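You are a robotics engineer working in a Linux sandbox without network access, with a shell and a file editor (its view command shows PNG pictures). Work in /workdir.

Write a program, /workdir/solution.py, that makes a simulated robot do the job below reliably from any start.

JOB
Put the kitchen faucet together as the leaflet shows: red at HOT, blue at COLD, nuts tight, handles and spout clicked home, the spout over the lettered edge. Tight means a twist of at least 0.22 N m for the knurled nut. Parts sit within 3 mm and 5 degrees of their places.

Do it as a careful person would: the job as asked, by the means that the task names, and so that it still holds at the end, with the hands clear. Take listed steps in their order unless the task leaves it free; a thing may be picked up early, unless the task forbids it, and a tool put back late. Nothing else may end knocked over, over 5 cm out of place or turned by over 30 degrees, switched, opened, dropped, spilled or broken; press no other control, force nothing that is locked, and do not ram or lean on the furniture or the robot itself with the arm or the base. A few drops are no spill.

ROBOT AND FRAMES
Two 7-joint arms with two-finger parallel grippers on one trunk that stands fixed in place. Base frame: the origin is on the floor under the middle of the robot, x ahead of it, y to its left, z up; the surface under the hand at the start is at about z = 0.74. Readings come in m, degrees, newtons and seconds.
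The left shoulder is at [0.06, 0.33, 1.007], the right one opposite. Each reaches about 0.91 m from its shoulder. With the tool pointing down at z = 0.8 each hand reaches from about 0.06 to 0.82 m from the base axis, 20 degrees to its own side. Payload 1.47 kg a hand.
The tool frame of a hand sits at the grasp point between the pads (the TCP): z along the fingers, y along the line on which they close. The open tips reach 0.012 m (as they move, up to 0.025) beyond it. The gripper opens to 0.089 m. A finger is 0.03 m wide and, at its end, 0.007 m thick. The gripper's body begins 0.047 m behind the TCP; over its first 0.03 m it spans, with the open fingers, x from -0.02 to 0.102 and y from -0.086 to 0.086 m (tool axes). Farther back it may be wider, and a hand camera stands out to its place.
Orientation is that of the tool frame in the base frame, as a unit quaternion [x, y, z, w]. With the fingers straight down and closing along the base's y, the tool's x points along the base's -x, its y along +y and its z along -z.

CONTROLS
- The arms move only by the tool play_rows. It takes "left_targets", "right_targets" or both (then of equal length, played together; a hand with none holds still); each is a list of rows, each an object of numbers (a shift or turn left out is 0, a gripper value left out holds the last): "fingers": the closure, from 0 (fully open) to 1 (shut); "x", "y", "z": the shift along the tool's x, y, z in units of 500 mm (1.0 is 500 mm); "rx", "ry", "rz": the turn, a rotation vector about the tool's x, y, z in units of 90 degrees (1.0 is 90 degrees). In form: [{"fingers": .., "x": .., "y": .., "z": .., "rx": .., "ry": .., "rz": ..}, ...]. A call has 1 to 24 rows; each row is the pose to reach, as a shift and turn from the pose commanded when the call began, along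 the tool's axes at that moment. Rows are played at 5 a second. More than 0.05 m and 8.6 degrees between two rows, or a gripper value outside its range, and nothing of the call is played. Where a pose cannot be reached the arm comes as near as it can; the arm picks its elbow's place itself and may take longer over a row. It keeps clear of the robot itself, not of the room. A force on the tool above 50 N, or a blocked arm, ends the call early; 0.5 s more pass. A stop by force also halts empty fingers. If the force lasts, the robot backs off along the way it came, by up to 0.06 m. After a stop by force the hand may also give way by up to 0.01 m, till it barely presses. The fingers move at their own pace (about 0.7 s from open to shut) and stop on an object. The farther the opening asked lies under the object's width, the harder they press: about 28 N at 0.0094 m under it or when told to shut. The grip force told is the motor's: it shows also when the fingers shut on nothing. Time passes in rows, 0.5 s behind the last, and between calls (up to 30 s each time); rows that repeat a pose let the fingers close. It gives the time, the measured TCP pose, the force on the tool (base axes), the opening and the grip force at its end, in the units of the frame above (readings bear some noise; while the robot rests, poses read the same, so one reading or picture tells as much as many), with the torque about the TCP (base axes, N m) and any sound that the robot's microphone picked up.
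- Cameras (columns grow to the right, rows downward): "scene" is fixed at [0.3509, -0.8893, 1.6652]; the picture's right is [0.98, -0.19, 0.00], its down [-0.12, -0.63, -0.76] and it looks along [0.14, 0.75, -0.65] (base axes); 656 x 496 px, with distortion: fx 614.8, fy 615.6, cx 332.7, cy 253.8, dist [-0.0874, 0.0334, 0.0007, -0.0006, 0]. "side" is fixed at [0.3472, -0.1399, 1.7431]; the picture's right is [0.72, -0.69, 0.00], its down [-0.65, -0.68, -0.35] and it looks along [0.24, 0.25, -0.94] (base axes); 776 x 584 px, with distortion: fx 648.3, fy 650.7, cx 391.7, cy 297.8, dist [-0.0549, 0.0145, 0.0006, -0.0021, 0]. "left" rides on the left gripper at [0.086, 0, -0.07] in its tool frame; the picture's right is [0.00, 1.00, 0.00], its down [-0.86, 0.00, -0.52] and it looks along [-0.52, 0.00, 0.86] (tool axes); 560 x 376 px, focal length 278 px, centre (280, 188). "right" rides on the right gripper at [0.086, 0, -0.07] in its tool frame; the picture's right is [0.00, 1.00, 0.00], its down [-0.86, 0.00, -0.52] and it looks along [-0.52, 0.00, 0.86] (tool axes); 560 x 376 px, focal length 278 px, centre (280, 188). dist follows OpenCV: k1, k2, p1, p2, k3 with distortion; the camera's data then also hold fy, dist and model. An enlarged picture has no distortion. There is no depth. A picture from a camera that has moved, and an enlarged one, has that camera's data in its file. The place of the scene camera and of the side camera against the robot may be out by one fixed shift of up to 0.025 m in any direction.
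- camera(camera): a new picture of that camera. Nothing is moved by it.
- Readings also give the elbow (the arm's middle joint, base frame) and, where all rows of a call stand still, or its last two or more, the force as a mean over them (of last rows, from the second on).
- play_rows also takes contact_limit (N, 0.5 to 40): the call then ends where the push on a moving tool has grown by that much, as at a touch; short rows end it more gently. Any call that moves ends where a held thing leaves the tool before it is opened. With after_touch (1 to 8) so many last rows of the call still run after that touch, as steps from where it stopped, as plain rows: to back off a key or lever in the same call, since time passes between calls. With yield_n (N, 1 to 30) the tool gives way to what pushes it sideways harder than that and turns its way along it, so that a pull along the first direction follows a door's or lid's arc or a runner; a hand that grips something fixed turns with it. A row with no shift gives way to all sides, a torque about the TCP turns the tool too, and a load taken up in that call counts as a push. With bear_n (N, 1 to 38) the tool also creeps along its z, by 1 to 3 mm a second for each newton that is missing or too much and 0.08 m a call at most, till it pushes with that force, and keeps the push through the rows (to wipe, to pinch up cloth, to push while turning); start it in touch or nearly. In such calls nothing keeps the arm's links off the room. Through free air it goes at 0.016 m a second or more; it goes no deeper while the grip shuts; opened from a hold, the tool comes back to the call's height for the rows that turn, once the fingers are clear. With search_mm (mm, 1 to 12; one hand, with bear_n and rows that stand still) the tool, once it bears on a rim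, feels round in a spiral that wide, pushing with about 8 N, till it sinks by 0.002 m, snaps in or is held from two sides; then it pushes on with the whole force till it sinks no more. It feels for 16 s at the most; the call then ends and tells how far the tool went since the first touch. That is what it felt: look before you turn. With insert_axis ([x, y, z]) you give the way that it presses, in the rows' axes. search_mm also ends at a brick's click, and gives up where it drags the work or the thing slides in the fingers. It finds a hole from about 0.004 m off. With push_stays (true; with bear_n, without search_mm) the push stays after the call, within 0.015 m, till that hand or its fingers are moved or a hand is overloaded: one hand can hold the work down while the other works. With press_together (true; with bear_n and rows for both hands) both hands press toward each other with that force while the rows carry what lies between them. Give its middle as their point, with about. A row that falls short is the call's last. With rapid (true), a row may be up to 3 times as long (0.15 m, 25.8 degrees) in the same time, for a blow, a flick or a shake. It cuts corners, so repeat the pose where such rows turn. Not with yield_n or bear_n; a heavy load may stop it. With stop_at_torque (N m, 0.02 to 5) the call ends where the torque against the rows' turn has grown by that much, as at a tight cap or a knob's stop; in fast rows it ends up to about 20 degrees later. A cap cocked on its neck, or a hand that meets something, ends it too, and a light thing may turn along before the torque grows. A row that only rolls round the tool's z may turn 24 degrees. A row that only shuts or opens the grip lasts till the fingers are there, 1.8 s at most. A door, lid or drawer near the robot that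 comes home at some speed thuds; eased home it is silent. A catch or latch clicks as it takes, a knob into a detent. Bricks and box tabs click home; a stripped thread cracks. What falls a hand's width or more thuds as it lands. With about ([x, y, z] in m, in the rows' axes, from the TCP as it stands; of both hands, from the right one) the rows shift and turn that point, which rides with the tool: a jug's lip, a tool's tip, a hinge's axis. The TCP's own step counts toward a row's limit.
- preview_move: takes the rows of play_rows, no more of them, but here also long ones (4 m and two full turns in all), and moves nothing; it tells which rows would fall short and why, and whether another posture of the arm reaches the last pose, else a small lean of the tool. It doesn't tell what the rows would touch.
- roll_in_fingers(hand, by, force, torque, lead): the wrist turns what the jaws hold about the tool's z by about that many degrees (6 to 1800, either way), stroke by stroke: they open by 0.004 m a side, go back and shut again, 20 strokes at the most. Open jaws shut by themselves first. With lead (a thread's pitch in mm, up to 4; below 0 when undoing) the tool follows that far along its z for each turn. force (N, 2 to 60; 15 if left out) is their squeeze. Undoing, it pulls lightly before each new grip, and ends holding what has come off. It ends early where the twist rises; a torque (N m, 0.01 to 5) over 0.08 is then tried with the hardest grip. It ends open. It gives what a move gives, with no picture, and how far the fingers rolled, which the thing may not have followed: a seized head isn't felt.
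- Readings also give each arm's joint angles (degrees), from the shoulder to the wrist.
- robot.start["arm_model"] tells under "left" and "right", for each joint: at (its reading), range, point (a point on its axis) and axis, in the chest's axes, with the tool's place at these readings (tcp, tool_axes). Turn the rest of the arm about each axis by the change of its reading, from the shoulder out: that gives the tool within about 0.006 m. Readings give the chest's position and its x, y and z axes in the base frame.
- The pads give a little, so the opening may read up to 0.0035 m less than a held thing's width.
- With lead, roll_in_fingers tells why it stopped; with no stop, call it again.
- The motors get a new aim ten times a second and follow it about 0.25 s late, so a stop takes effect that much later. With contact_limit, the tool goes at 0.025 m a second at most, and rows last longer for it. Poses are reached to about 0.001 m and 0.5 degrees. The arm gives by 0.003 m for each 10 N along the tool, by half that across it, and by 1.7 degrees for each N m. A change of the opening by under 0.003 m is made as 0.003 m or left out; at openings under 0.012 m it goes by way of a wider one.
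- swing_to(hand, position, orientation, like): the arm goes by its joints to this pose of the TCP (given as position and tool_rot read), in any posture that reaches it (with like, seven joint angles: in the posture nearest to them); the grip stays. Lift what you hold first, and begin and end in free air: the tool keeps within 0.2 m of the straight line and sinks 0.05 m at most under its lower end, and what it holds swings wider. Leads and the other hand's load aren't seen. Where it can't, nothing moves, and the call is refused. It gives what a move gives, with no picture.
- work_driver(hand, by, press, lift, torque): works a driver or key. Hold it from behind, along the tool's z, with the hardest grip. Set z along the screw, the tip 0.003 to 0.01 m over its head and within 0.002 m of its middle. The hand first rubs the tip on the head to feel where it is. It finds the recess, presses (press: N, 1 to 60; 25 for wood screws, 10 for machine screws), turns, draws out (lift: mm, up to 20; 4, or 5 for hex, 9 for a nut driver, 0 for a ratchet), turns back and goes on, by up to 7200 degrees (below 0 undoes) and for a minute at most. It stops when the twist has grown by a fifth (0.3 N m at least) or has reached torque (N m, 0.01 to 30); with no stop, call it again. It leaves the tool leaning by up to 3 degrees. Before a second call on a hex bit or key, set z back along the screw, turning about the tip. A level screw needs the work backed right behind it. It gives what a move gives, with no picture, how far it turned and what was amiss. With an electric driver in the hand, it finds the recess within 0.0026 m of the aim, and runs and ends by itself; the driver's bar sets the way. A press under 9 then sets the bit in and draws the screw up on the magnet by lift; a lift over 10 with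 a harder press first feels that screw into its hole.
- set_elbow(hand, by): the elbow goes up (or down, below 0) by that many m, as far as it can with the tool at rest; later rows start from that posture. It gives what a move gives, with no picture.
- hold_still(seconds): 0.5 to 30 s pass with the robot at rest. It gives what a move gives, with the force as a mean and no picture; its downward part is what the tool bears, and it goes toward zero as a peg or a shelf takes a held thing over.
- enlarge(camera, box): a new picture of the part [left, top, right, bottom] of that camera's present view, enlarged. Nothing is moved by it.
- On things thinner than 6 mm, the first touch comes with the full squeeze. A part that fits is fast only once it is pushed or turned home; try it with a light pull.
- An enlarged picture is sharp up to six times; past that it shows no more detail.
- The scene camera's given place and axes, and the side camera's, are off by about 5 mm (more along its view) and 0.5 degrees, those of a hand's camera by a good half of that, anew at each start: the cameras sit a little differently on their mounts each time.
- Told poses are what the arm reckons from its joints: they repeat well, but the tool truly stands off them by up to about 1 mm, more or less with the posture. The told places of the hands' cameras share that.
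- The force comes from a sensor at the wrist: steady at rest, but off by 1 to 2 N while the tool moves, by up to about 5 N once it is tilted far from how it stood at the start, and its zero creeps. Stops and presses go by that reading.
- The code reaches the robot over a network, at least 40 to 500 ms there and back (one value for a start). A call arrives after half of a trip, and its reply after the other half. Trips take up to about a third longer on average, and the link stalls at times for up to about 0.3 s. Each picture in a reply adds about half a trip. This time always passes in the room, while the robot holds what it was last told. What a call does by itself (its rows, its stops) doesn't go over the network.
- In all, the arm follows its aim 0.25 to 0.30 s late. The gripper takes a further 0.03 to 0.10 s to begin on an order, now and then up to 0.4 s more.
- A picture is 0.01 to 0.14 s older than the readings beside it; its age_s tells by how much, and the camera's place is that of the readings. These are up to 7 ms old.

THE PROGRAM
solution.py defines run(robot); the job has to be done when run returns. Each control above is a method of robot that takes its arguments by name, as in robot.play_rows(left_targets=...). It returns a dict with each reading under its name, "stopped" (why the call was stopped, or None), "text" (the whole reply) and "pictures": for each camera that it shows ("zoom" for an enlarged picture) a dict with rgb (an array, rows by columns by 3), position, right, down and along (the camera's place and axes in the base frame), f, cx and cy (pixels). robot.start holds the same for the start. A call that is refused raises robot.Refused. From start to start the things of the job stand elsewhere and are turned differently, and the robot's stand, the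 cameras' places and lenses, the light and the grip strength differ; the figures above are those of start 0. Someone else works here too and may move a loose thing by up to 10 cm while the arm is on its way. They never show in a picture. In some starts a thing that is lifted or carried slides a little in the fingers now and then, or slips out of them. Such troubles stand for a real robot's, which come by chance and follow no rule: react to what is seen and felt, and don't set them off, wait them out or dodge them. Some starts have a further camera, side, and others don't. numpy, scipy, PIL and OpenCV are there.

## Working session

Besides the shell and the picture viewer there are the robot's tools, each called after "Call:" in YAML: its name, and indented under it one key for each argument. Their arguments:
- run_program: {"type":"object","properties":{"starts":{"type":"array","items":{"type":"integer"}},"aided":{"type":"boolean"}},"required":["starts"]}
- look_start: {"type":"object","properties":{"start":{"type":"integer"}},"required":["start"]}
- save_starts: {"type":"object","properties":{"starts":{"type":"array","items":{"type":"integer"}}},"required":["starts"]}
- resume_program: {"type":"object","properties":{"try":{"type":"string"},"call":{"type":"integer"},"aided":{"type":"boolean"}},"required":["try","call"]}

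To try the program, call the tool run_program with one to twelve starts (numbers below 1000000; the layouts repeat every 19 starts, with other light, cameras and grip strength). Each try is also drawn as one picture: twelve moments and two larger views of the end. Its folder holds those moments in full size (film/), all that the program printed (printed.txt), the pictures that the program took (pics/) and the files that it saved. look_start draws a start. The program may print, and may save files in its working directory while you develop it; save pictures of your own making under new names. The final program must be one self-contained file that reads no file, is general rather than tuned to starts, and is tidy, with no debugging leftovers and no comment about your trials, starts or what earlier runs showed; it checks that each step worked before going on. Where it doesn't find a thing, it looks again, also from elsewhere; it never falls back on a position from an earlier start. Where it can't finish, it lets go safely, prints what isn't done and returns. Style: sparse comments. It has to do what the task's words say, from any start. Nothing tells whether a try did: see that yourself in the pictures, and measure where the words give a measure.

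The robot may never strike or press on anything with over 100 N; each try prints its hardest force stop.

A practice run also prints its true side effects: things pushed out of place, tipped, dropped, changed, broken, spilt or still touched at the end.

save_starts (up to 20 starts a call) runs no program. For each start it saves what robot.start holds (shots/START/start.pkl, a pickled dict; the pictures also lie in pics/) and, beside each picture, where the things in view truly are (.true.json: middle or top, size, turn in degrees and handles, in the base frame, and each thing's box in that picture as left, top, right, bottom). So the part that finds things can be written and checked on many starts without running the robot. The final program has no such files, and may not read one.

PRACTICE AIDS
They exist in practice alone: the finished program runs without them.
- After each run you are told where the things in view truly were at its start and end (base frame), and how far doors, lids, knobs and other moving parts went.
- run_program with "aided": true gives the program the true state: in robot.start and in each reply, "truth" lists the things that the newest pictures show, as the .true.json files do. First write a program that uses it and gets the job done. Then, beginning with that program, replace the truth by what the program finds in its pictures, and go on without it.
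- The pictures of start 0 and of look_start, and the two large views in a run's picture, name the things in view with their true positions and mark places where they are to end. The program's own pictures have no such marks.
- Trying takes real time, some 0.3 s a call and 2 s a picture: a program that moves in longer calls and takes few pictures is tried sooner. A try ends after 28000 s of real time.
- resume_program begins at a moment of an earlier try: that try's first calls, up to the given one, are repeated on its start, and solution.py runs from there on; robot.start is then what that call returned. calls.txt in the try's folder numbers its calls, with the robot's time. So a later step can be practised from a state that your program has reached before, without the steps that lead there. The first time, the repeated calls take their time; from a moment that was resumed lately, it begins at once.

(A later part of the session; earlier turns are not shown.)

```bash
cd /workdir; cat src/e_parts.py; 
```

```text
# ---------------------------------------------------------------- parts

ROUND = range(0, 360, 15)
LOW_GRIPS = [((0, 0, 42), (0, 0, 66), 18, ROUND, 0)]


class Part:
    """A loose part and where it is or, if it is lost, where it was last.

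    Its seat is given in the body's frame. It comes straight down from `lift` above, turned by one
    of `turns`, and slides freely to `tight` above. A grip is the two ends of a line of contact,
    the width there, the turns of the jaws about that line and a cost. Leans are the ways in which
    it can rest on the table.
    """

    def __init__(self, name, shape, seat, lift, tight, turns, grips, leans, colour=None):
        self.name, self.shape, self.turns, self.grips, self.colour = name, shape, turns, grips, colour
        self.seat, self.lift, self.tight = frame(np.array(seat) * MM), lift * MM, tight * MM
        self.leans = leans
        self.size = float(np.linalg.norm(shape.high - shape.low)) / 2
        self.pose, self.lost, self.fast, self.done = None, True, False, False
        self.failed, self.fittings = [], 0

    @property
    def middle(self):
        return carry(self.pose, self.shape.middle)

    def nearest_turn(self, goal, pose):
        """The goal, turned about its axis as the part's symmetry allows, to lie nearest the pose."""
        if self.turns is ROUND:
            return frame(goal[:3, 3], aligning(pose[:3, 2], goal[:3, 2]) @ pose[:3, :3])
        return min((goal @ spun(EZ * angle) for angle in self.turns), key=lambda each: gap(each, pose)[1])


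def make_parts():
    """The parts in the order in which they go on."""
    sides = (("hot", SPAN, RED), ("cold", -SPAN, BLUE))
    standing, flipped, sideways = np.eye(3), turn(EX * 180), turn(EX * 90)
    plate_grips = [((0, y - 20, 8), (0, y + 20, 8), 54, (0, 180), abs(y) / 20) for y in (-20, 0, 20)]
    stem_grips = [((0, 0, 33), (0, 0, 55), 10, ROUND, 0), ((0, 0, 8), (0, 0, 27), 20, ROUND, 3)]
    cross_grips = [((0, 0, 21), (0, 0, 29), 43.5, range(45, 360, 90), 0),
                   ((0, 0, 21), (0, 0, 29), 56, range(0, 360, 90), 2)]
    tube_grips = [((0, 0, z - 14), (0, 0, z + 14), 18, ROUND, abs(z - 110) / 50) for z in (58, 75, 92, 107, 122)]
    tube_grips += [(on_bend(a - 14), on_bend(a + 14), 19, ROUND, 0.6 + a / 120) for a in range(15, 170, 25)]
    handle_leans = [standing] + [turn(EX * a) @ turn(EZ * b) for a in (74, 168) for b in range(45, 360, 90)]
    return [
        Part("deck plate", PLATE, (0, 0, SLAB_TOP), 52, 0, (0, 180), plate_grips, [standing, turn(EY * 90), flipped]),
        *(Part(f"{side} cartridge", cartridge_shape(colour), (0, y, 62), 38, 24, ROUND, stem_grips,
               [standing, turn(EX * 81.6)], colour) for side, y, colour in sides),
        *(Part(f"{side} nut", NUT, (0, y, 77), 49, 6, ROUND, [((0, 0, 2), (0, 0, 18), 42, ROUND, 0)],
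               [standing, sideways, flipped]) for side, y, _ in sides),
        *(Part(f"{side} handle", handle_shape(colour), (0, y, 100), 27, 1, range(0, 360, 90), cross_grips,
               handle_leans, colour) for side, y, colour in sides),
        Part("collar", COLLAR, (0, 0, 66), 34, 0, ROUND, [((0, 0, 3), (0, 0, 22), 40.8, ROUND, 0)],
             [standing, sideways]),
        Part("spout", SPOUT, (0, 0, 62), 38, 1, (0,), tube_grips, [turn(EX * 94), turn(EX * -94)])]


# ---------------------------------------------------------------- finding

SURE = 0.11


def upright(pose, height):
    return frame([*pose[:2, 3], height], aligning(pose[:3, 2], EZ) @ pose[:3, :3])


def resting(shape, rotation, place):
    """The pose with that rotation whose lowest point lies at the height of the place."""
    middle = rotation @ shape.middle
    return frame(place - [middle[0], middle[1], (shape.skin @ rotation[2]).min()], rotation)


def find_body(views, low, high):
    evidence = Evidence(views, low, high, 0.008)
    proposals = each_with_each(yaws(range(0, 360, 6)), floor_grid(low, high, 0.012))
    return evidence.search(BODY, *proposals, (6, 6, 0, 0, 0, 3), 1)[0]


def find_leaflet(points, solids):
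    """The leaning plane on which most of the unexplained features lie, as a solid."""
    points = points[(points[:, 2] > TABLE + 0.01) & (distance_to(solids, points) > 0.01)]
    best = points[:0]
    for _ in range(300 if len(points) > 40 else 0):
        a, b, c = RANDOM.choice(points, 3, replace=False)
        normal = unit(np.cross(b - a, c - a))
        close = points[abs((points - a) @ normal) < 2 * MM]
        if 0 < abs(normal[2]) < 0.9 and len(close) > len(best):
            best = close
    if len(best) < 40:
        return []
    centre = best.mean(0)
    normal = np.linalg.svd(best - centre, full_matrices=False)[2][2]
    normal *= np.sign(normal[2])
    across = unit(np.cross(EZ, normal))
    up = np.cross(normal, across)
    pose = frame(centre - up * (centre[2] - TABLE) / up[2], np.stack([across, up, normal], axis=1))
    left, right = np.percentile((best - centre) @ across, [0.5, 99.5]) / MM
    return [(Shape([Block((left - 35, 0, -150), (right + 35, 330, 4))]), pose)]


def find_cloth(views, low, high):
    """Wide things of a colour that is not wood's, as balls on the table."""
    cells = floor_grid(low, high, 0.015) + 0.02 * EZ
    seen, coloured = np.zeros((2, len(cells)))
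    for view in views:
        mask = coloured_areas(view)[1]
        seen += view.shows(cells)
        coloured += view.shows(cells) * sample(mask, view.project(cells)[0] / 4, cv2.INTER_NEAREST)
    cells = cells[(seen > 1) & (coloured > 0.75 * seen)]
    return Balls(np.c_[cells, np.full(len(cells), 0.018)])


def propose_spout(evidence):
    """Poses that start from the brass plug, then poses that start from the bend."""
    rotations = Rotation.random(30000, 0).as_matrix()
    for spot in evidence.brass_spots(4):
        yield from evidence.search(SPOUT, rotations, spot - rotations @ (0.014 * EZ), (4,) * 6, 3)
    places, directions = evidence.strands(15000)
    places, directions = np.vstack([places, places]), np.vstack([directions, -directions])
    across = unit(np.cross(directions, EZ + 0.01 * EX))
    bases = np.stack([directions, across, np.cross(directions, across)], axis=2)
    rotations = np.concatenate([bases @ turn(EX * angle) for angle in ROUND])
    places = np.tile(places, (len(ROUND), 1)) - rotations @ on_bend(90) * MM
    lowest = (places[:, 2:] + rotations[:, 2] @ np.vstack([0.01 * EZ, SPINE[::4]]).T).min(1) - TABLE
    likely = (lowest > -0.015) & (lowest < 0.08)
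    yield from evidence.search(SPOUT, rotations[likely], places[likely], (5, 5, 5, 6, 6, 6), 10)


def propose(part, evidence, fallen):
    """Poses worth a closer fit: upright on the table, or any that a fall may have left."""
    shape, long = part.shape, part.shape is PLATE
    spins = yaws(range(0, 180, 4) if long else (0,) if part.turns is ROUND else (0, 30, 60))
    floor = floor_grid(evidence.low, evidence.high, 0.006 if long else 0.003)
    floor = floor[evidence.busy[evidence.cell(floor + shape.middle)[0]] > (0.01 if long else 0.03)]
    poses = evidence.search(shape, *each_with_each(spins, floor), (2, 4 if long else 2, 0, 0, 0, 2 if long else 10), 5)
    rests = np.array([resting(shape, lean, np.zeros(3)) for lean in part.leans])
    for raised in (0, 1) if fallen else ():
        count = 150000
        rest = RANDOM.integers(len(rests), size=count)
        angles = np.c_[RANDOM.normal(size=(count, 2)) * 10 * raised, RANDOM.uniform(0, 360, count)]
        spins = Rotation.from_euler("xyz", angles, degrees=True).as_matrix()
        places = RANDOM.choice(floor, count) + raised * RANDOM.uniform(0, 0.1, (count, 1)) * EZ
        places += np.einsum("nij,nj->ni", spins, rests[rest, :3, 3])
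        poses += evidence.search(shape, spins @ rests[rest, :3, :3], places, (2, 2, 2, 6, 6, 6), 6)
    return poses


def fit_spout(pose, views, others):
    """A free fit from several starts, as a tube's edges repeat."""
    best = fit(SPOUT, pose, views, (20,) * 6, (5, 4, 3, *FINE), others)
    if best[1] > 0.07:
        for step in (*np.eye(3), *-np.eye(3)):
            best = best_of([best, fit(SPOUT, best[0] @ frame(step * 8 * MM), views, (20,) * 6, (4, 3, *FINE), others)])
    return best


def is_vacant(part, pose, solids):
    """Whether the pose is not that of another part, nor sunk in anything, a plug's hole apart."""
    middle, skin = carry(pose, part.shape.middle), carry(pose, part.shape.skin)
    taken = any(np.linalg.norm(middle - carry(at, shape.middle)) < 0.012 for shape, at in solids
                if shape not in (SPOUT, PLATE) and at[2, 3] < TABLE + 0.03)
    if part.turns is ROUND and part.colour is not None or part.shape is SPOUT:
        skin = skin[part.shape.skin[:, 2] > 0.026]
    return not taken and (distance_to(solids, skin) < -1.5 * MM).mean() < 0.1


def find_spout(spout, views, low, high, solids):
    best, least = None, SURE + 0.04
    for pose in propose_spout(Evidence(views, low, (*high[:2], TABLE + 0.27), 0.007, solids)):
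        pose, support = fit_spout(pose, views, solids)
        if support > least and is_vacant(spout, pose, solids):
            best, least = pose, support
        if least > SURE + 0.1:
            break
    return best


def find_parts(parts, views, low, high, solids, fallen=False):
    """Gives each of the parts the pose that the pictures support best, if there is one."""
    small, solids, found = [part for part in parts if part.shape is not SPOUT], list(solids), []
    if small:
        evidence = Evidence(views, low, (*high[:2], TABLE + (0.15 if fallen else 0.06)), 0.003, solids)
    for part in small:
        for pose in propose(part, evidence, fallen):
            pose, support = (fit(part.shape, pose, views, LYING, others=solids) if pose[2, 2] > 0.99999
                             else fit_placed(part, [pose], views, solids, 0))
            if support > SURE and has_colour(part, pose, views):
                found.append((support, part, on_table(part, pose)))
    for support, part, pose in sorted(found, key=lambda entry: -entry[0]):
        if part.lost and is_vacant(part, pose, solids):
            part.pose, part.lost = pose, False
            solids.append((part.shape, pose))
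    for part in parts:
        pose = None if part in small else find_spout(part, views, low, high, solids)
        if pose is not None:
            part.pose, part.lost = pose, False


def fit_swivel(pose, views, others):
    """Fits how the spout is turned about its shank; a great change needs more support."""
    fits = [fit(CROOK, pose @ spun(EZ * yaw), views, (0.1, 0.1, 0.2, 0.05, 0.05, 20), (3, *FINE), others, pose)
            for yaw in range(-18, 19, 6)]
    return max(fits, key=lambda each: each[1] - 0.004 * gap(each[0], pose)[1])[0]


def fit_plugged(pose, views, others):
    """Fits the spout where its plug is held: first its turn, then the little that it may lean."""
    pose = fit_swivel(pose, views, others)
    return fit(SPOUT, pose, views, (0.15, 0.15, 0.3, 0.2, 0.2, 9), FINE[1:], others, pose)


def fit_held(part, hand, views, others):
    """Fits a part that the jaws hold: it can hardly shift toward either of them."""
    def refit(pose, *spreads):
        return fit(part.shape, pose, views, (0.8, 0.4, 0.8, 2, 3, 2), spreads, others, hand)

    plain = fit(part.shape, part.pose, views, (9, 9, 9, 0, 0, 0), (3, *FINE), others)
    free = best_of([refit(plain[0], *FINE[1:]), refit(part.pose, 4, 3, *FINE)])
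    if part.shape is SPOUT or max(free[1], plain[1]) < SURE + 0.06:
        free = best_of([free] + [refit(hand @ spun(angle * axis) @ inverse(hand) @ part.pose, 3, *FINE)
                                 for axis in np.eye(3) for angle in (-7, 7)])
    if part.shape is SPOUT:
        return refit(fit_swivel(free[0], views, others), *FINE[1:])
    return free if free[1] > plain[1] + 0.025 else plain


def fit_placed(part, poses, views, others, margin=0.07):
    """Fits a part from the poses; their tilt is kept unless another one is better by the margin."""
    kept = best_of(fit(part.shape, pose, views, (2, 2, 2, 0, 0, 9), spreads, others)
                   for pose in poses for spreads in (FINE[1:], (3, *FINE)))
    tilted = best_of(fit(part.shape, pose, views, LOOSE, spreads, others)
                     for pose, spreads in ((kept[0], FINE[1:]), (poses[0], (4, 3, *FINE))))
    return tilted if tilted[1] > kept[1] + margin else kept


def on_table(part, pose):
    """A pose that is all but upright on the table, made exact."""
    if pose[2, 2] > 0.998 and abs(pose[2, 3] - TABLE) < 0.003 and part.shape is not SPOUT:
        return upright(pose, TABLE)
    return pose


def has_colour(part, pose, views):
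    if part.colour is None or pose[2, 2] < 0.5 and part.turns is not ROUND:
        return True
    shares = tint(part.shape, pose, views)
    return shares[part.colour] > max(0.15, 2 * shares[1 - part.colour])
```

```bash
cd /workdir; cat src/f_bench.py src/g_plan.py; 
```

```text
# ---------------------------------------------------------------- the bench

# The camera's place from the middle of the work (ahead, outward, up) with the hand's yaw and pitch.
SURVEY = [(-0.14, 0.22, 0.33, 18, -3), (-0.22, 0.04, 0.35, 25, -8), (-0.06, 0.05, 0.35, 105, -12),
          (0.06, 0.12, 0.34, 165, -22), (0.06, 0.28, 0.30, 220, -18), (-0.08, 0.34, 0.32, 285, 0)]
WORKSPACE = np.array([0.35, -0.45, TABLE]), np.array([0.95, 0.45, TABLE + 0.1])


def room(balls, solids, table=True):
    """The least clearance of the balls; it is exact up to 0.02 m."""
    clear = (distance_to(solids, balls[:, :3], balls[:, 3] + 0.02) - balls[:, 3]).min()
    return min(clear, (balls[:, 2] - balls[:, 3]).min() - TABLE) if table else clear


def skin_balls(shape, pose):
    points = carry(pose, shape.skin[::max(1, len(shape.skin) // 200)])
    return np.c_[points, np.zeros(len(points))]


class Bench:
    """The two arms and what is known of the table: where things are and how to get round them."""

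    def __init__(self, robot):
        self.robot, self.readings = robot, dict(robot.start)
        self.arms = [Arm(robot, self.readings, name) for name in SIDES]
        self.parts = make_parts()
        self.body = self.holder = self.rack = self.known_table = None
        self.fixed, self.cloth = [], Balls(np.zeros((0, 4)))

    def other(self, arm):
        return self.arms[arm is self.arms[0]]

    def solids(self, *without):
        return self.fixed + [(part.shape, part.pose) for part in self.parts if not (part.lost or part in without)]

    def obstacles(self, *without):
        """The solids, the cloth, and the space in which a lost part may be."""
        unsure = [(Shape([Block((-220, -220, 0), (220, 220, 100 + 1.3 * part.size / MM))]),
                   frame([*part.middle[:2], TABLE])) for part in self.parts if part.lost and part.pose is not None]
        return self.solids(*without) + unsure + [(self.cloth, np.eye(4))]

    def keep_off(self, arm):
        """The other arm, with the distance that the robot keeps from itself."""
        return [(Balls(self.other(arm).balls() + (0, 0, 0, 0.025)), np.eye(4))]

    def routes(self, arm, goal, clearance):
        """Clear ways to the goal as lists of postures, the low and roomy ones first."""
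        start, end = arm.read("joint angles"), arm.solve(goal)
        if end is None:
            raise Trouble(f"the {arm.name} hand cannot reach where it should go")
        ends = [(clearance(joints), arm.forward(joints)[0][:3, 3]) for joints in (start, end)]

        def is_clear(joints, wanted):
            place = arm.forward(joints)[0][:3, 3]
            return clearance(joints) > min(wanted, *(at - 0.003 + 0.15 * np.linalg.norm(place - there)
                                                     for at, there in ends))

        def ways():
            for wanted, rise in product((0.035, 0.014), (None, 0, 0.04, 0.09, 0.15)):
                height = 0 if rise is None else max(arm.aim[2, 3], goal[2, 3]) + rise
                yield wanted, [arm.solve(arm.within_reach(shifted(pose, (height - pose[2, 3]) * EZ)))
                               for pose in (arm.aim, goal) if height - pose[2, 3] > 0.005]
            for _ in range(80):
                above = [arm.solve(arm.within_reach(shifted(backed(pose, RANDOM.uniform(0, 0.08)),
                                                            RANDOM.uniform((-0.1, -0.08, 0), (0.04, 0.08, 0.15)))))
                         for pose in (arm.aim, goal)]
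                if all(joints is not None for joints in above):
                    middle = np.mean(above, axis=0) + RANDOM.normal(size=7) * (15, 15, 0, 15, 15, 15, 0)
                    yield 0.014, [above[0], middle, above[1]]

        for wanted, way in ways():
            if all(joints is not None for joints in way) and all(
                    is_clear(joints, wanted) for joints in arm.sweep([start, *way, end], 0.018)):
                yield [start, *way, end]

    def legs(self, arm, way, clearance):
        """The poses of a way, closer together at its ends and near things, cut into calls."""
        postures, index, poses = arm.sweep(way, 0.0025), 0, []
        while index < len(postures):
            pace = min(4 + min(index, len(postures) - index) / 4, 1 + 160 * clearance(postures[index]))
            index += int(np.clip(pace, 3, 12 if arm.load else 14))
            poses.append(arm.forward(postures[min(index, len(postures)) - 1])[0])
        return [poses[first:first + 21] for first in range(0, len(poses), 21)]

    def travel(self, arm, goal, width=None):
        """Goes through free air; the jaws go to the width on the way, if one is given."""
        obstacles, widest = self.obstacles(arm.load) + self.keep_off(arm), max(arm.width, width or 0)

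        def clearance(joints):
            pose = arm.forward(joints)[0]
            balls = [hand_balls(pose, widest), arm.link_balls(joints)]
            if arm.load:
                balls.append(skin_balls(arm.load.shape, pose @ arm.held))
            return room(np.vstack(balls), obstacles)

        arm.raise_elbow()
        ways = self.routes(arm, goal, clearance)
        for _ in range(16):
            way = next(ways, None)
            if way is None:
                break
            for leg in self.legs(arm, way, clearance):
                if not arm.can_follow(leg):
                    break
                if arm.follow(leg, width):
                    self.doubt(arm)
                    raise Trouble(f"the {arm.name} hand was stopped on its way")
                if gap(arm.pose, leg[-1])[0] > 0.008 or gap(arm.pose, leg[-1])[1] > 3:
                    note("short", arm.name, arm.readings["text"][-300:], gap(arm.pose, leg[-1]))
                    raise Trouble(f"the {arm.name} hand fell short")
                arm.raise_elbow()
                ways = self.routes(arm, goal, clearance)
            else:
                note("travel", arm.name, len(way), arm.read("joint angles"), arm.solve(goal), gap(arm.pose, goal)[0] / MM, self.readings["clock"])
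                return
        raise Trouble(f"no clear way for the {arm.name} hand")

    def doubt(self, arm):
        """After a bump, a loose part near the hand may be elsewhere than was thought."""
        for part in self.parts:
            if not (part.lost or part.done or part is arm.load):
                part.lost = room(hand_balls(arm.pose, arm.width), [(part.shape, part.pose)], False) < 0.04

    def parked(self, arm):
        return frame((0.3, arm.side * 0.47, 1.05), hand_axes(arm.side * 120))

    def park(self, arm):
        if gap(arm.pose, self.parked(arm))[0] > 0.02:
            self.travel(arm, self.parked(arm), 0)

    def view(self, arm, picture):
        view = View(picture, arm.name, arm.mount)
        view.hide(np.vstack([hand_balls(arm.pose, arm.width), self.other(arm).balls()]))
        return view

    def enlarged(self, arm, left, top, scale):
        box = [float(value) for value in (left, top, left + 560 * scale, top + 376 * scale)]
        return arm.call("enlarge", camera=arm.name, box=box)["pictures"]["zoom"]

    def look_wide(self, arm):
        """The hand camera's whole view at twice its size."""
        tiles = [[self.enlarged(arm, left, top, 0.5) for left in (0, 280)] for top in (0, 188)]
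        rgb = np.vstack([np.hstack([tile["rgb"] for tile in row]) for row in tiles])
        return self.view(arm, {**tiles[0][0], "rgb": rgb})

    def look_at(self, arm, point, radius):
        x, y, depth = carry(inverse(arm.pose @ CAMERA), point)
        scale = float(np.clip(278 * radius / max(depth, 0.01) / 188, 1 / 6, 1))
        corner = 278 * np.array([x, y]) / max(depth, 0.01) + np.array([280, 188]) * (1 - scale)
        return self.view(arm, self.enlarged(arm, *np.clip(corner, 0, np.array([560, 376]) * (1 - scale)), scale))

    def take_vantage(self, arm, points, radius, seen_from, part, slant):
        """Brings a camera where it sees the points of a part well, from another side than before."""
        other, middle = [(Balls(self.other(arm).balls()), np.eye(4))], np.mean(points, axis=0)
        options = []
        for yaw, off, farther in product(range(0, 360, 15), (-25, -12, 0, 12), (0, 0.07, 0.15, 0.25)):
            rotation = hand_axes(yaw, slant + off - 22)
            eye = middle - (0.14 + min(1.2 * radius, 0.16) + farther) * hand_axes(yaw, slant + off)[:, 2]
            pose = frame(eye - rotation @ CAMERA[:3, 3], rotation)
            if np.linalg.norm(backed(pose, 0.247)[:3, 3] - arm.shoulder) < 0.715:
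                sights = np.vstack([np.linspace(point + 0.03 * unit(eye - point), eye, 16) for point in points])
                hidden = distance_to(self.solids(part) + other, sights).reshape(-1, 16).min(1) < 0.008
                alike = max([abs(unit(eye - middle) @ unit(before - middle)) for before in seen_from], default=0)
                if alike < 0.95 and not hidden.all():
                    options.append((3 * (alike ** 2 + hidden.sum()) + 4 * farther + abs(off) / 40
                                    + gap(pose, arm.pose)[0], pose))
        obstacles, tries = self.obstacles() + self.keep_off(arm), 0
        for _, pose in sorted(options, key=lambda option: option[0]):
            joints = arm.solve(pose, 0.01)
            if joints is None or tries == 4:
                continue
            if room(np.vstack([hand_balls(pose, 0), arm.link_balls(joints)]) + (0, 0, 0, 0.025), obstacles) > 0.015:
                try:
                    self.travel(arm, pose, 0)
                    return True
                except Trouble as trouble:
                    note("vantage", trouble)
                    tries += 1
        note("no vantage", arm.name, len(options), tries)
        return False

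    def overlook(self, centre):
        views = []
        for arm in self.arms:
            self.park(self.other(arm))
            for ahead, outward, up, yaw, pitch in SURVEY:
                eye = np.array([centre[0] + ahead, centre[1] + arm.side * outward, TABLE + up])
                rotation = hand_axes(heading(eye - arm.shoulder) + arm.side * yaw, pitch)
                try:
                    self.travel(arm, arm.within_reach(frame(eye - rotation @ CAMERA[:3, 3], rotation)), 0)
                except Trouble:
                    continue
                views.append(self.look_wide(arm))
        return views

    def region(self):
        centre = self.body[:3, 3]
        return np.array([WORKSPACE[0][0], centre[1] - 0.44, TABLE]), centre + (0.27, 0.44, 0)

    def survey(self):
        """Finds the body, calibrates the hand cameras on the way, and then finds everything else."""
        centre = find_body([self.view(arm, self.readings["pictures"][arm.name]) for arm in self.arms],
                           *WORKSPACE)[:3, 3]
        for arm in self.arms:
            if gap(arm.pose, self.parked(arm))[0] > 0.02:
                arm.swing(self.parked(arm))
        for _ in range(3):
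            views = self.overlook(np.clip(centre, (0.55, -0.25, 0), (0.75, 0.25, 1)))
            mounts, points = calibrate(views)
            for view in views:
                view.set_mount(mounts[view.hand])
            body, support = fit(BODY, find_body(views, *WORKSPACE), views, LYING, (5, 4, 3, *FINE))
            if support > SURE and np.linalg.norm(body[:3, 3] - centre) < 0.08:
                break
            centre = body[:3, 3] if support > SURE else RANDOM.uniform(*WORKSPACE)
        if support < SURE:
            raise Trouble("the faucet body was not found")
        mounts = refit_mounts(mounts, body, views)
        for each in self.arms:
            each.mount = mounts[each.name]
        for view in views:
            view.set_mount(mounts[view.hand])
        self.body = fit(BODY, body, views, LYING)[0]
        self.holder, self.rack = (fit(shape, self.body @ frame(at), views, LYING, (4, 3, *FINE))[0]
                                  for shape, at in ((HOLDER, (0.05, -0.225, 0)), (RACK, (0, 0.225, 0))))
        self.fixed = [(BODY, self.body), (HOLDER, self.holder), (RACK, self.rack)]
        self.fixed += find_leaflet(points, self.fixed)
        low, high = self.region()
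        self.cloth = find_cloth(views, low, high)
        find_parts(self.parts, views, low, high, self.fixed)
        self.map_table()
        return True

    def map_table(self):
        """The table surely reaches as far as the things that lie on it."""
        points = np.vstack([carry(pose, shape.skin) for shape, pose in self.solids()] + [self.cloth.balls[:, :3]])
        self.known_table = ConvexHull(points[abs(points[:, 2] - TABLE - 0.015) < 0.02, :2]).equations

    def find(self, part):
        """Looks for a lost part near where it was last, and then all over the table."""
        if part.pose is not None:
            near, span, views = np.array([*part.middle[:2], TABLE + 0.03]), 0.16 + part.size, []
            arm = min(self.arms, key=lambda arm: np.linalg.norm(arm.shoulder - near))
            self.park(self.other(arm))
            while len(views) < 4 and self.take_vantage(arm, [near], span, [view.eye for view in views], part, 25):
                views.append(self.look_wide(arm))
            note("search", part, part.pose, 0.0, views)
            if views and not self.found_in_place(part, views):
                find_parts([part], views, near - (span, span, 0.03), near + span, self.solids(), fallen=True)
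        for shift in (0, 0.06):
            if part.lost:
                views = self.overlook(self.body[:3, 3] + RANDOM.uniform(-shift, shift, 3))
                note("overlook", part, part.pose, 0.0, views)
                find_parts([part], views, *self.region(), self.solids(), fallen=True)
        if part.lost:
            raise Hopeless(f"the {part.name} is nowhere to be seen")
        note("found", part, part.pose, 0.0, [])

    def found_in_place(self, part, views):
        """Tries the places where a part is likeliest: where it was, on the table below, and on its seat."""
        seat, others = part.nearest_turn(self.body @ part.seat, part.pose), self.solids()
        if part.shape is SPOUT:
            fits = [fit_spout(part.pose, views, others)]
            fits += [fit_plugged(frame(at[:3, 3], upright(part.pose, 0)[:3, :3]), views, others)
                     for at in (seat, self.holder) if gap(at, part.pose)[0] < 0.06]
        else:
            starts = [part.pose, upright(part.pose, TABLE), seat, shifted(seat, part.tight * EZ)]
            fits = [fit_placed(part, [start], views, others, 0.05) for start in starts]
        pose, support = best_of(fits)
        note("in place", part, pose, support, [])
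        if support > SURE + 0.08 and has_colour(part, pose, views) and is_vacant(part, pose, others):
            part.pose, part.lost = on_table(part, pose), False
        return not part.lost

    def register(self, view, landmark):
        """Shifts a view so that it shows a fixture where that is known to be."""
        shape, pose = landmark
        others = [(part.shape, part.pose) for part in self.parts if not (part.lost or part.done)]
        seen, support = fit(shape, pose, [view], (3, 3, 0, 0, 0, 0), others=others, pivot=view.pose)
        note("register", view.hand, (seen - pose)[:3, 3] / MM, support)
        if support > 0.07 and gap(seen, pose)[0] < 0.005:
            view.set_mount(inverse(view.told) @ shifted(view.pose, pose[:3, 3] - seen[:3, 3]))
        return view


# ---------------------------------------------------------------- grasps

# How much wider than the part the jaws open, the clearance and the spare reach asked, and the cost.
MARGINS = [(0.022, 0.006, 0.012, 0.0), (0.012, 0.003, 0.004, 0.8), (0.007, 0.0012, 0.001, 2.0)]
APPROACH = 0.065

Grasp = namedtuple("Grasp", "arm pinch width opening way_out goal")


def pinches(grips):
    """All ways to close the jaws on a part: the hand's poses in its frame, widths and costs."""
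    poses, widths, costs = [], [], []
    for a, b, width, turns, cost in grips:
        a, b = np.array(a) * MM, np.array(b) * MM
        line = np.linspace(-0.5, 0.5, 12)[:, None] * np.linalg.norm(b - a) * EZ
        spins = np.array([frame((a + b) / 2, aligning(EZ, b - a) @ turn(EZ * (angle - 90))) for angle in turns])
        for tilt, depth, aside in product((-8, 8, *range(0, 360, 15)), (2, 5, 8, 11, 15), (0, -8, 8)):
            tips = spun(EY * (180 + tilt)) @ frame((aside * MM, 0, depth * MM))
            x, _, z = carry(inverse(tips), line).T / MM
            contact = np.mean(np.clip(-z / 7, 0, 1) * np.clip((15.5 - abs(x)) / 3, 0, 1))
            if contact > 0.28:
                poses.append(spins @ backed(tips, tip_reach(width * MM)))
                widths += [width * MM] * len(spins)
                costs += [cost + 1.5 * (1 - contact) + abs(aside) / 25 + depth / 100] * len(spins)
    return np.concatenate(poses), np.array(widths), np.array(costs)


def level_shifts(lengths):
    return [turn(EZ * angle) @ EX * length * MM for length in lengths for angle in range(0, 360, 15)]


def slides_freely(shape, pose, steps, solids):
    before = np.minimum(distance_to(solids, carry(pose, shape.skin)), MM)
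    return all((distance_to(solids, carry(shifted(pose, step), shape.skin)) > before - 1.5 * MM).all()
               for step in steps)


def way_out(shape, pose, solids):
    """The shortest level shift after which a part can be lifted straight up."""
    in_a_hole = distance_to(solids, carry(pose, shape.skin)).min() < -7 * MM
    for shift in [] if in_a_hole else [np.zeros(3), *level_shifts((6, 12, 20, 30, 45))]:
        rises = [shift + EZ * rise * MM for rise in (3, 6, 10, 15, 22, 30, 40, 55)]
        if slides_freely(shape, pose, [*np.linspace(0, shift, 6)[1:], *rises], solids):
            return shift
    return np.zeros(3)


def reaches(arm, stops, spare, obstacles):
    """Whether the arm gets to all the poses in much the same posture."""
    postures = []
    for stop in stops:
        postures.append(arm.solve(stop, spare))
        if postures[-1] is None:
            return False
    return np.ptp(postures, axis=0).max() < 45 and room(arm.link_balls(postures[0]), obstacles) > 0.015


def plan_grasp(bench, part, pose, goals, margins=MARGINS, steepest=68, grips=None):
    """The best grasp that takes the part from the pose to one of the goals, or None."""
    obstacles = bench.obstacles(part)
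    shift = way_out(part.shape, pose, bench.solids(part))
    poses, widths, costs = pinches(grips or part.grips)
    tilts = np.degrees(np.arccos(np.clip(-poses[:, :3, 2] @ np.array([pose, *goals])[:, 2, :3].T, -1, 1)))
    goal_tilts, tilts = tilts[:, 1:], np.array([tilts[:, 0], tilts[:, 1:].min(1)])
    costs = costs + ((tilts / 45) ** 2 + tilts / 40).sum(0)
    for failed in part.failed:
        costs += 1.5 * (np.linalg.norm(poses[:, :3, 3] - failed[:3, 3], axis=1) < 0.02) * (
            np.einsum("nij,ij->n", poses[:, :3, :3], failed[:3, :3]) > 2.7)
    hands = pose @ poses
    tips = hands[:, 2, 3] + hands[:, 2, 2] * [tip_reach(width) for width in widths] - TABLE
    tips -= 0.0155 * abs(hands[:, 2, 0]) + (widths / 2 + 0.01) * abs(hands[:, 2, 1])
    usable = np.flatnonzero((tilts.max(0) < steepest) & (tips > 2.4 * MM))
    options = sorted((costs[k] + margin[3] + 0.6 * np.linalg.norm(hands[k, :3, 3] - arm.shoulder), k, m, a)
                     for k in usable for m, margin in enumerate(margins) for a, arm in enumerate(bench.arms)
                     if np.linalg.norm(hands[k, :3, 3] - 0.247 * hands[k, :3, 2] - arm.shoulder) < 0.725)
    order = np.argsort([gap(goal, pose)[1] * (len(part.turns) > 1) for goal in goals], kind="stable")

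    @lru_cache(maxsize=None)
    def pick_room(k, m):
        closed = hand_balls(hands[k], widths[k] + 0.004)
        if room(closed, [(part.shape, pose)], False) < 0.5 * MM or room(closed, []) < 1.5 * MM:
            return -1
        opened = [hand_balls(backed(hands[k], by), widths[k] + margins[m][0]) for by in (0, 0.02, 0.04, APPROACH)]
        clear = min(room(closed, obstacles, False), room(opened[0], obstacles, False))
        if clear < margins[m][1] or room(np.vstack(opened), [(part.shape, pose)], False) < MM:
            return -1
        lifted = [hand_balls(shifted(hands[k], shift + rise * EZ), widths[k]) for rise in (0, 0.02, 0.04)]
        return min(clear, room(np.vstack(opened[1:] + lifted), obstacles, False))

    @lru_cache(maxsize=None)
    def can_place(rounded, width, m, a):
        hand = np.array(rounded).reshape(4, 4)
        stops = (hand, shifted(hand, part.lift * EZ), backed(hand, 0.04))
        if not reaches(bench.arms[a], stops, margins[m][2], obstacles):
            return False
        balls = [hand_balls(shifted(hand, rise * EZ), width) for rise in (0, part.lift / 2, part.lift)]
        balls += [hand_balls(backed(hand, by), width + margins[m][0]) for by in (0, 0.02, 0.04)]
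        return room(np.vstack(balls), obstacles) > margins[m][1] / 4 + MM

    for _, k, m, a in options[:15000]:
        arm, hand = bench.arms[a], hands[k]
        stops = (hand, backed(hand, APPROACH), shifted(hand, shift + 0.04 * EZ))
        if pick_room(k, m) < margins[m][1] or not reaches(arm, stops, margins[m][2], obstacles):
            continue
        for g in order[goal_tilts[k, order] < min(tilts[1, k] + 10, steepest)]:
            if can_place(tuple((goals[g] @ poses[k]).round(5).ravel()), widths[k], m, a):
                return Grasp(arm, poses[k], widths[k], min(widths[k] + margins[m][0], OPEN), shift, goals[g])
    return None


def turned(goal, turns):
    return [goal @ spun(EZ * angle) for angle in turns]


def holder_goals(bench):
    """The spout upright in its holder, the bend clear of the faucet."""
    goals = turned(frame(bench.holder[:3, 3], bench.body[:3, :3]), sorted(range(0, 181, 15), key=lambda angle: abs(angle - 35)))
    others = [solid for solid in bench.obstacles(bench.parts[-1]) if solid[0] is not HOLDER]
    return [goal for goal in goals if room(skin_balls(SPOUT, goal), others, False) > 0.012]


def free_rests(bench, part, least):
    """For each way in which the part can lie, the roomiest place near the robot; the best first."""
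    spots, rests = floor_grid(*bench.region(), 0.015), []
    for lean in part.leans:
        for yaw in (0,) if lean[2, 2] > 0.999 and part.turns is ROUND else range(0, 360, 30):
            pose = resting(part.shape, turn(EZ * yaw) @ lean, np.zeros(3))
            skin = carry(pose, part.shape.skin[::max(1, len(part.shape.skin) // 40)])
            beyond = (spots[:, None, :2] + skin[:, :2]) @ bench.known_table[:, :2].T + bench.known_table[:, 2]
            inside = spots[beyond.max((1, 2)) < 0.015]
            clear = distance_to(bench.obstacles(part), (inside[:, None] + skin).reshape(-1, 3), 0.05)
            clear = clear.reshape(len(inside), len(skin)).min(1)
            worth = np.minimum(clear, 0.045) - 0.05 * np.linalg.norm(inside - (0.52, 0, TABLE), axis=1)
            if len(inside) and clear[worth.argmax()] > least:
                rests.append((worth.max(), shifted(pose, inside[worth.argmax()])))
    return [pose for _, pose in sorted(rests, key=lambda rest: -rest[0])]


def plan_by_stages(bench, part, goals, least):
    """A grasp that lays the part down so that a second one gets it to a goal, or None."""
    for steepest, rest in product((50, 68), free_rests(bench, part, least)):
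        if angle_between(rest[2, :3], part.pose[2, :3]) < 130 or part.shape is not SPOUT:
            if plan_grasp(bench, part, rest, goals, MARGINS[:2], steepest):
                grasp = plan_grasp(bench, part, part.pose, turned(rest, part.turns))
                if grasp:
                    return grasp
    return None


def plan_drag(bench, plate, goals):
    """How to draw the plate into the open by a corner of the shut fingers in its middle hole.

    Returns the arm, the hand's pose in the plate's frame and the shift, or None.
    """
    obstacles, hooks = bench.obstacles(plate), []
    for roll, pitch, side in product((0, 12, -12), (35, -35, 50, -50), (90, -90)):
        rotation = turn(EY * roll) @ hand_axes(side, pitch)
        corner = np.array([0.015 * np.sign(-rotation[2, 0]), 0, tip_reach(0)])
        hooks.append(frame(0.008 * EZ - rotation @ corner, rotation))
    arms = sorted(bench.arms, key=lambda arm: np.linalg.norm(arm.shoulder - plate.middle))
    for margins in (MARGINS[:1], MARGINS[:2]):
        for shift in level_shifts((12, 20, 28, 36, 50)):
            pose = shifted(plate.pose, shift)
            if abs(unit(shift) @ pose[:3, 0]) < 0.7 or not slides_freely(
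                    PLATE, plate.pose, np.linspace(0, 1.15 * shift, 6)[1:], obstacles):
                continue
            if not plan_grasp(bench, plate, pose, goals, margins, 20):
                continue
            for hook, arm in product(hooks, arms):
                hand = plate.pose @ hook
                stops = [hand, shifted(hand, 1.3 * shift), shifted(hand, 0.04 * EZ)]
                if room(np.vstack([hand_balls(stop, 0) for stop in stops]), obstacles, False) > 0.004 \
                        and reaches(arm, stops, 0.008, obstacles):
                    return arm, hook, shift
    return None
```

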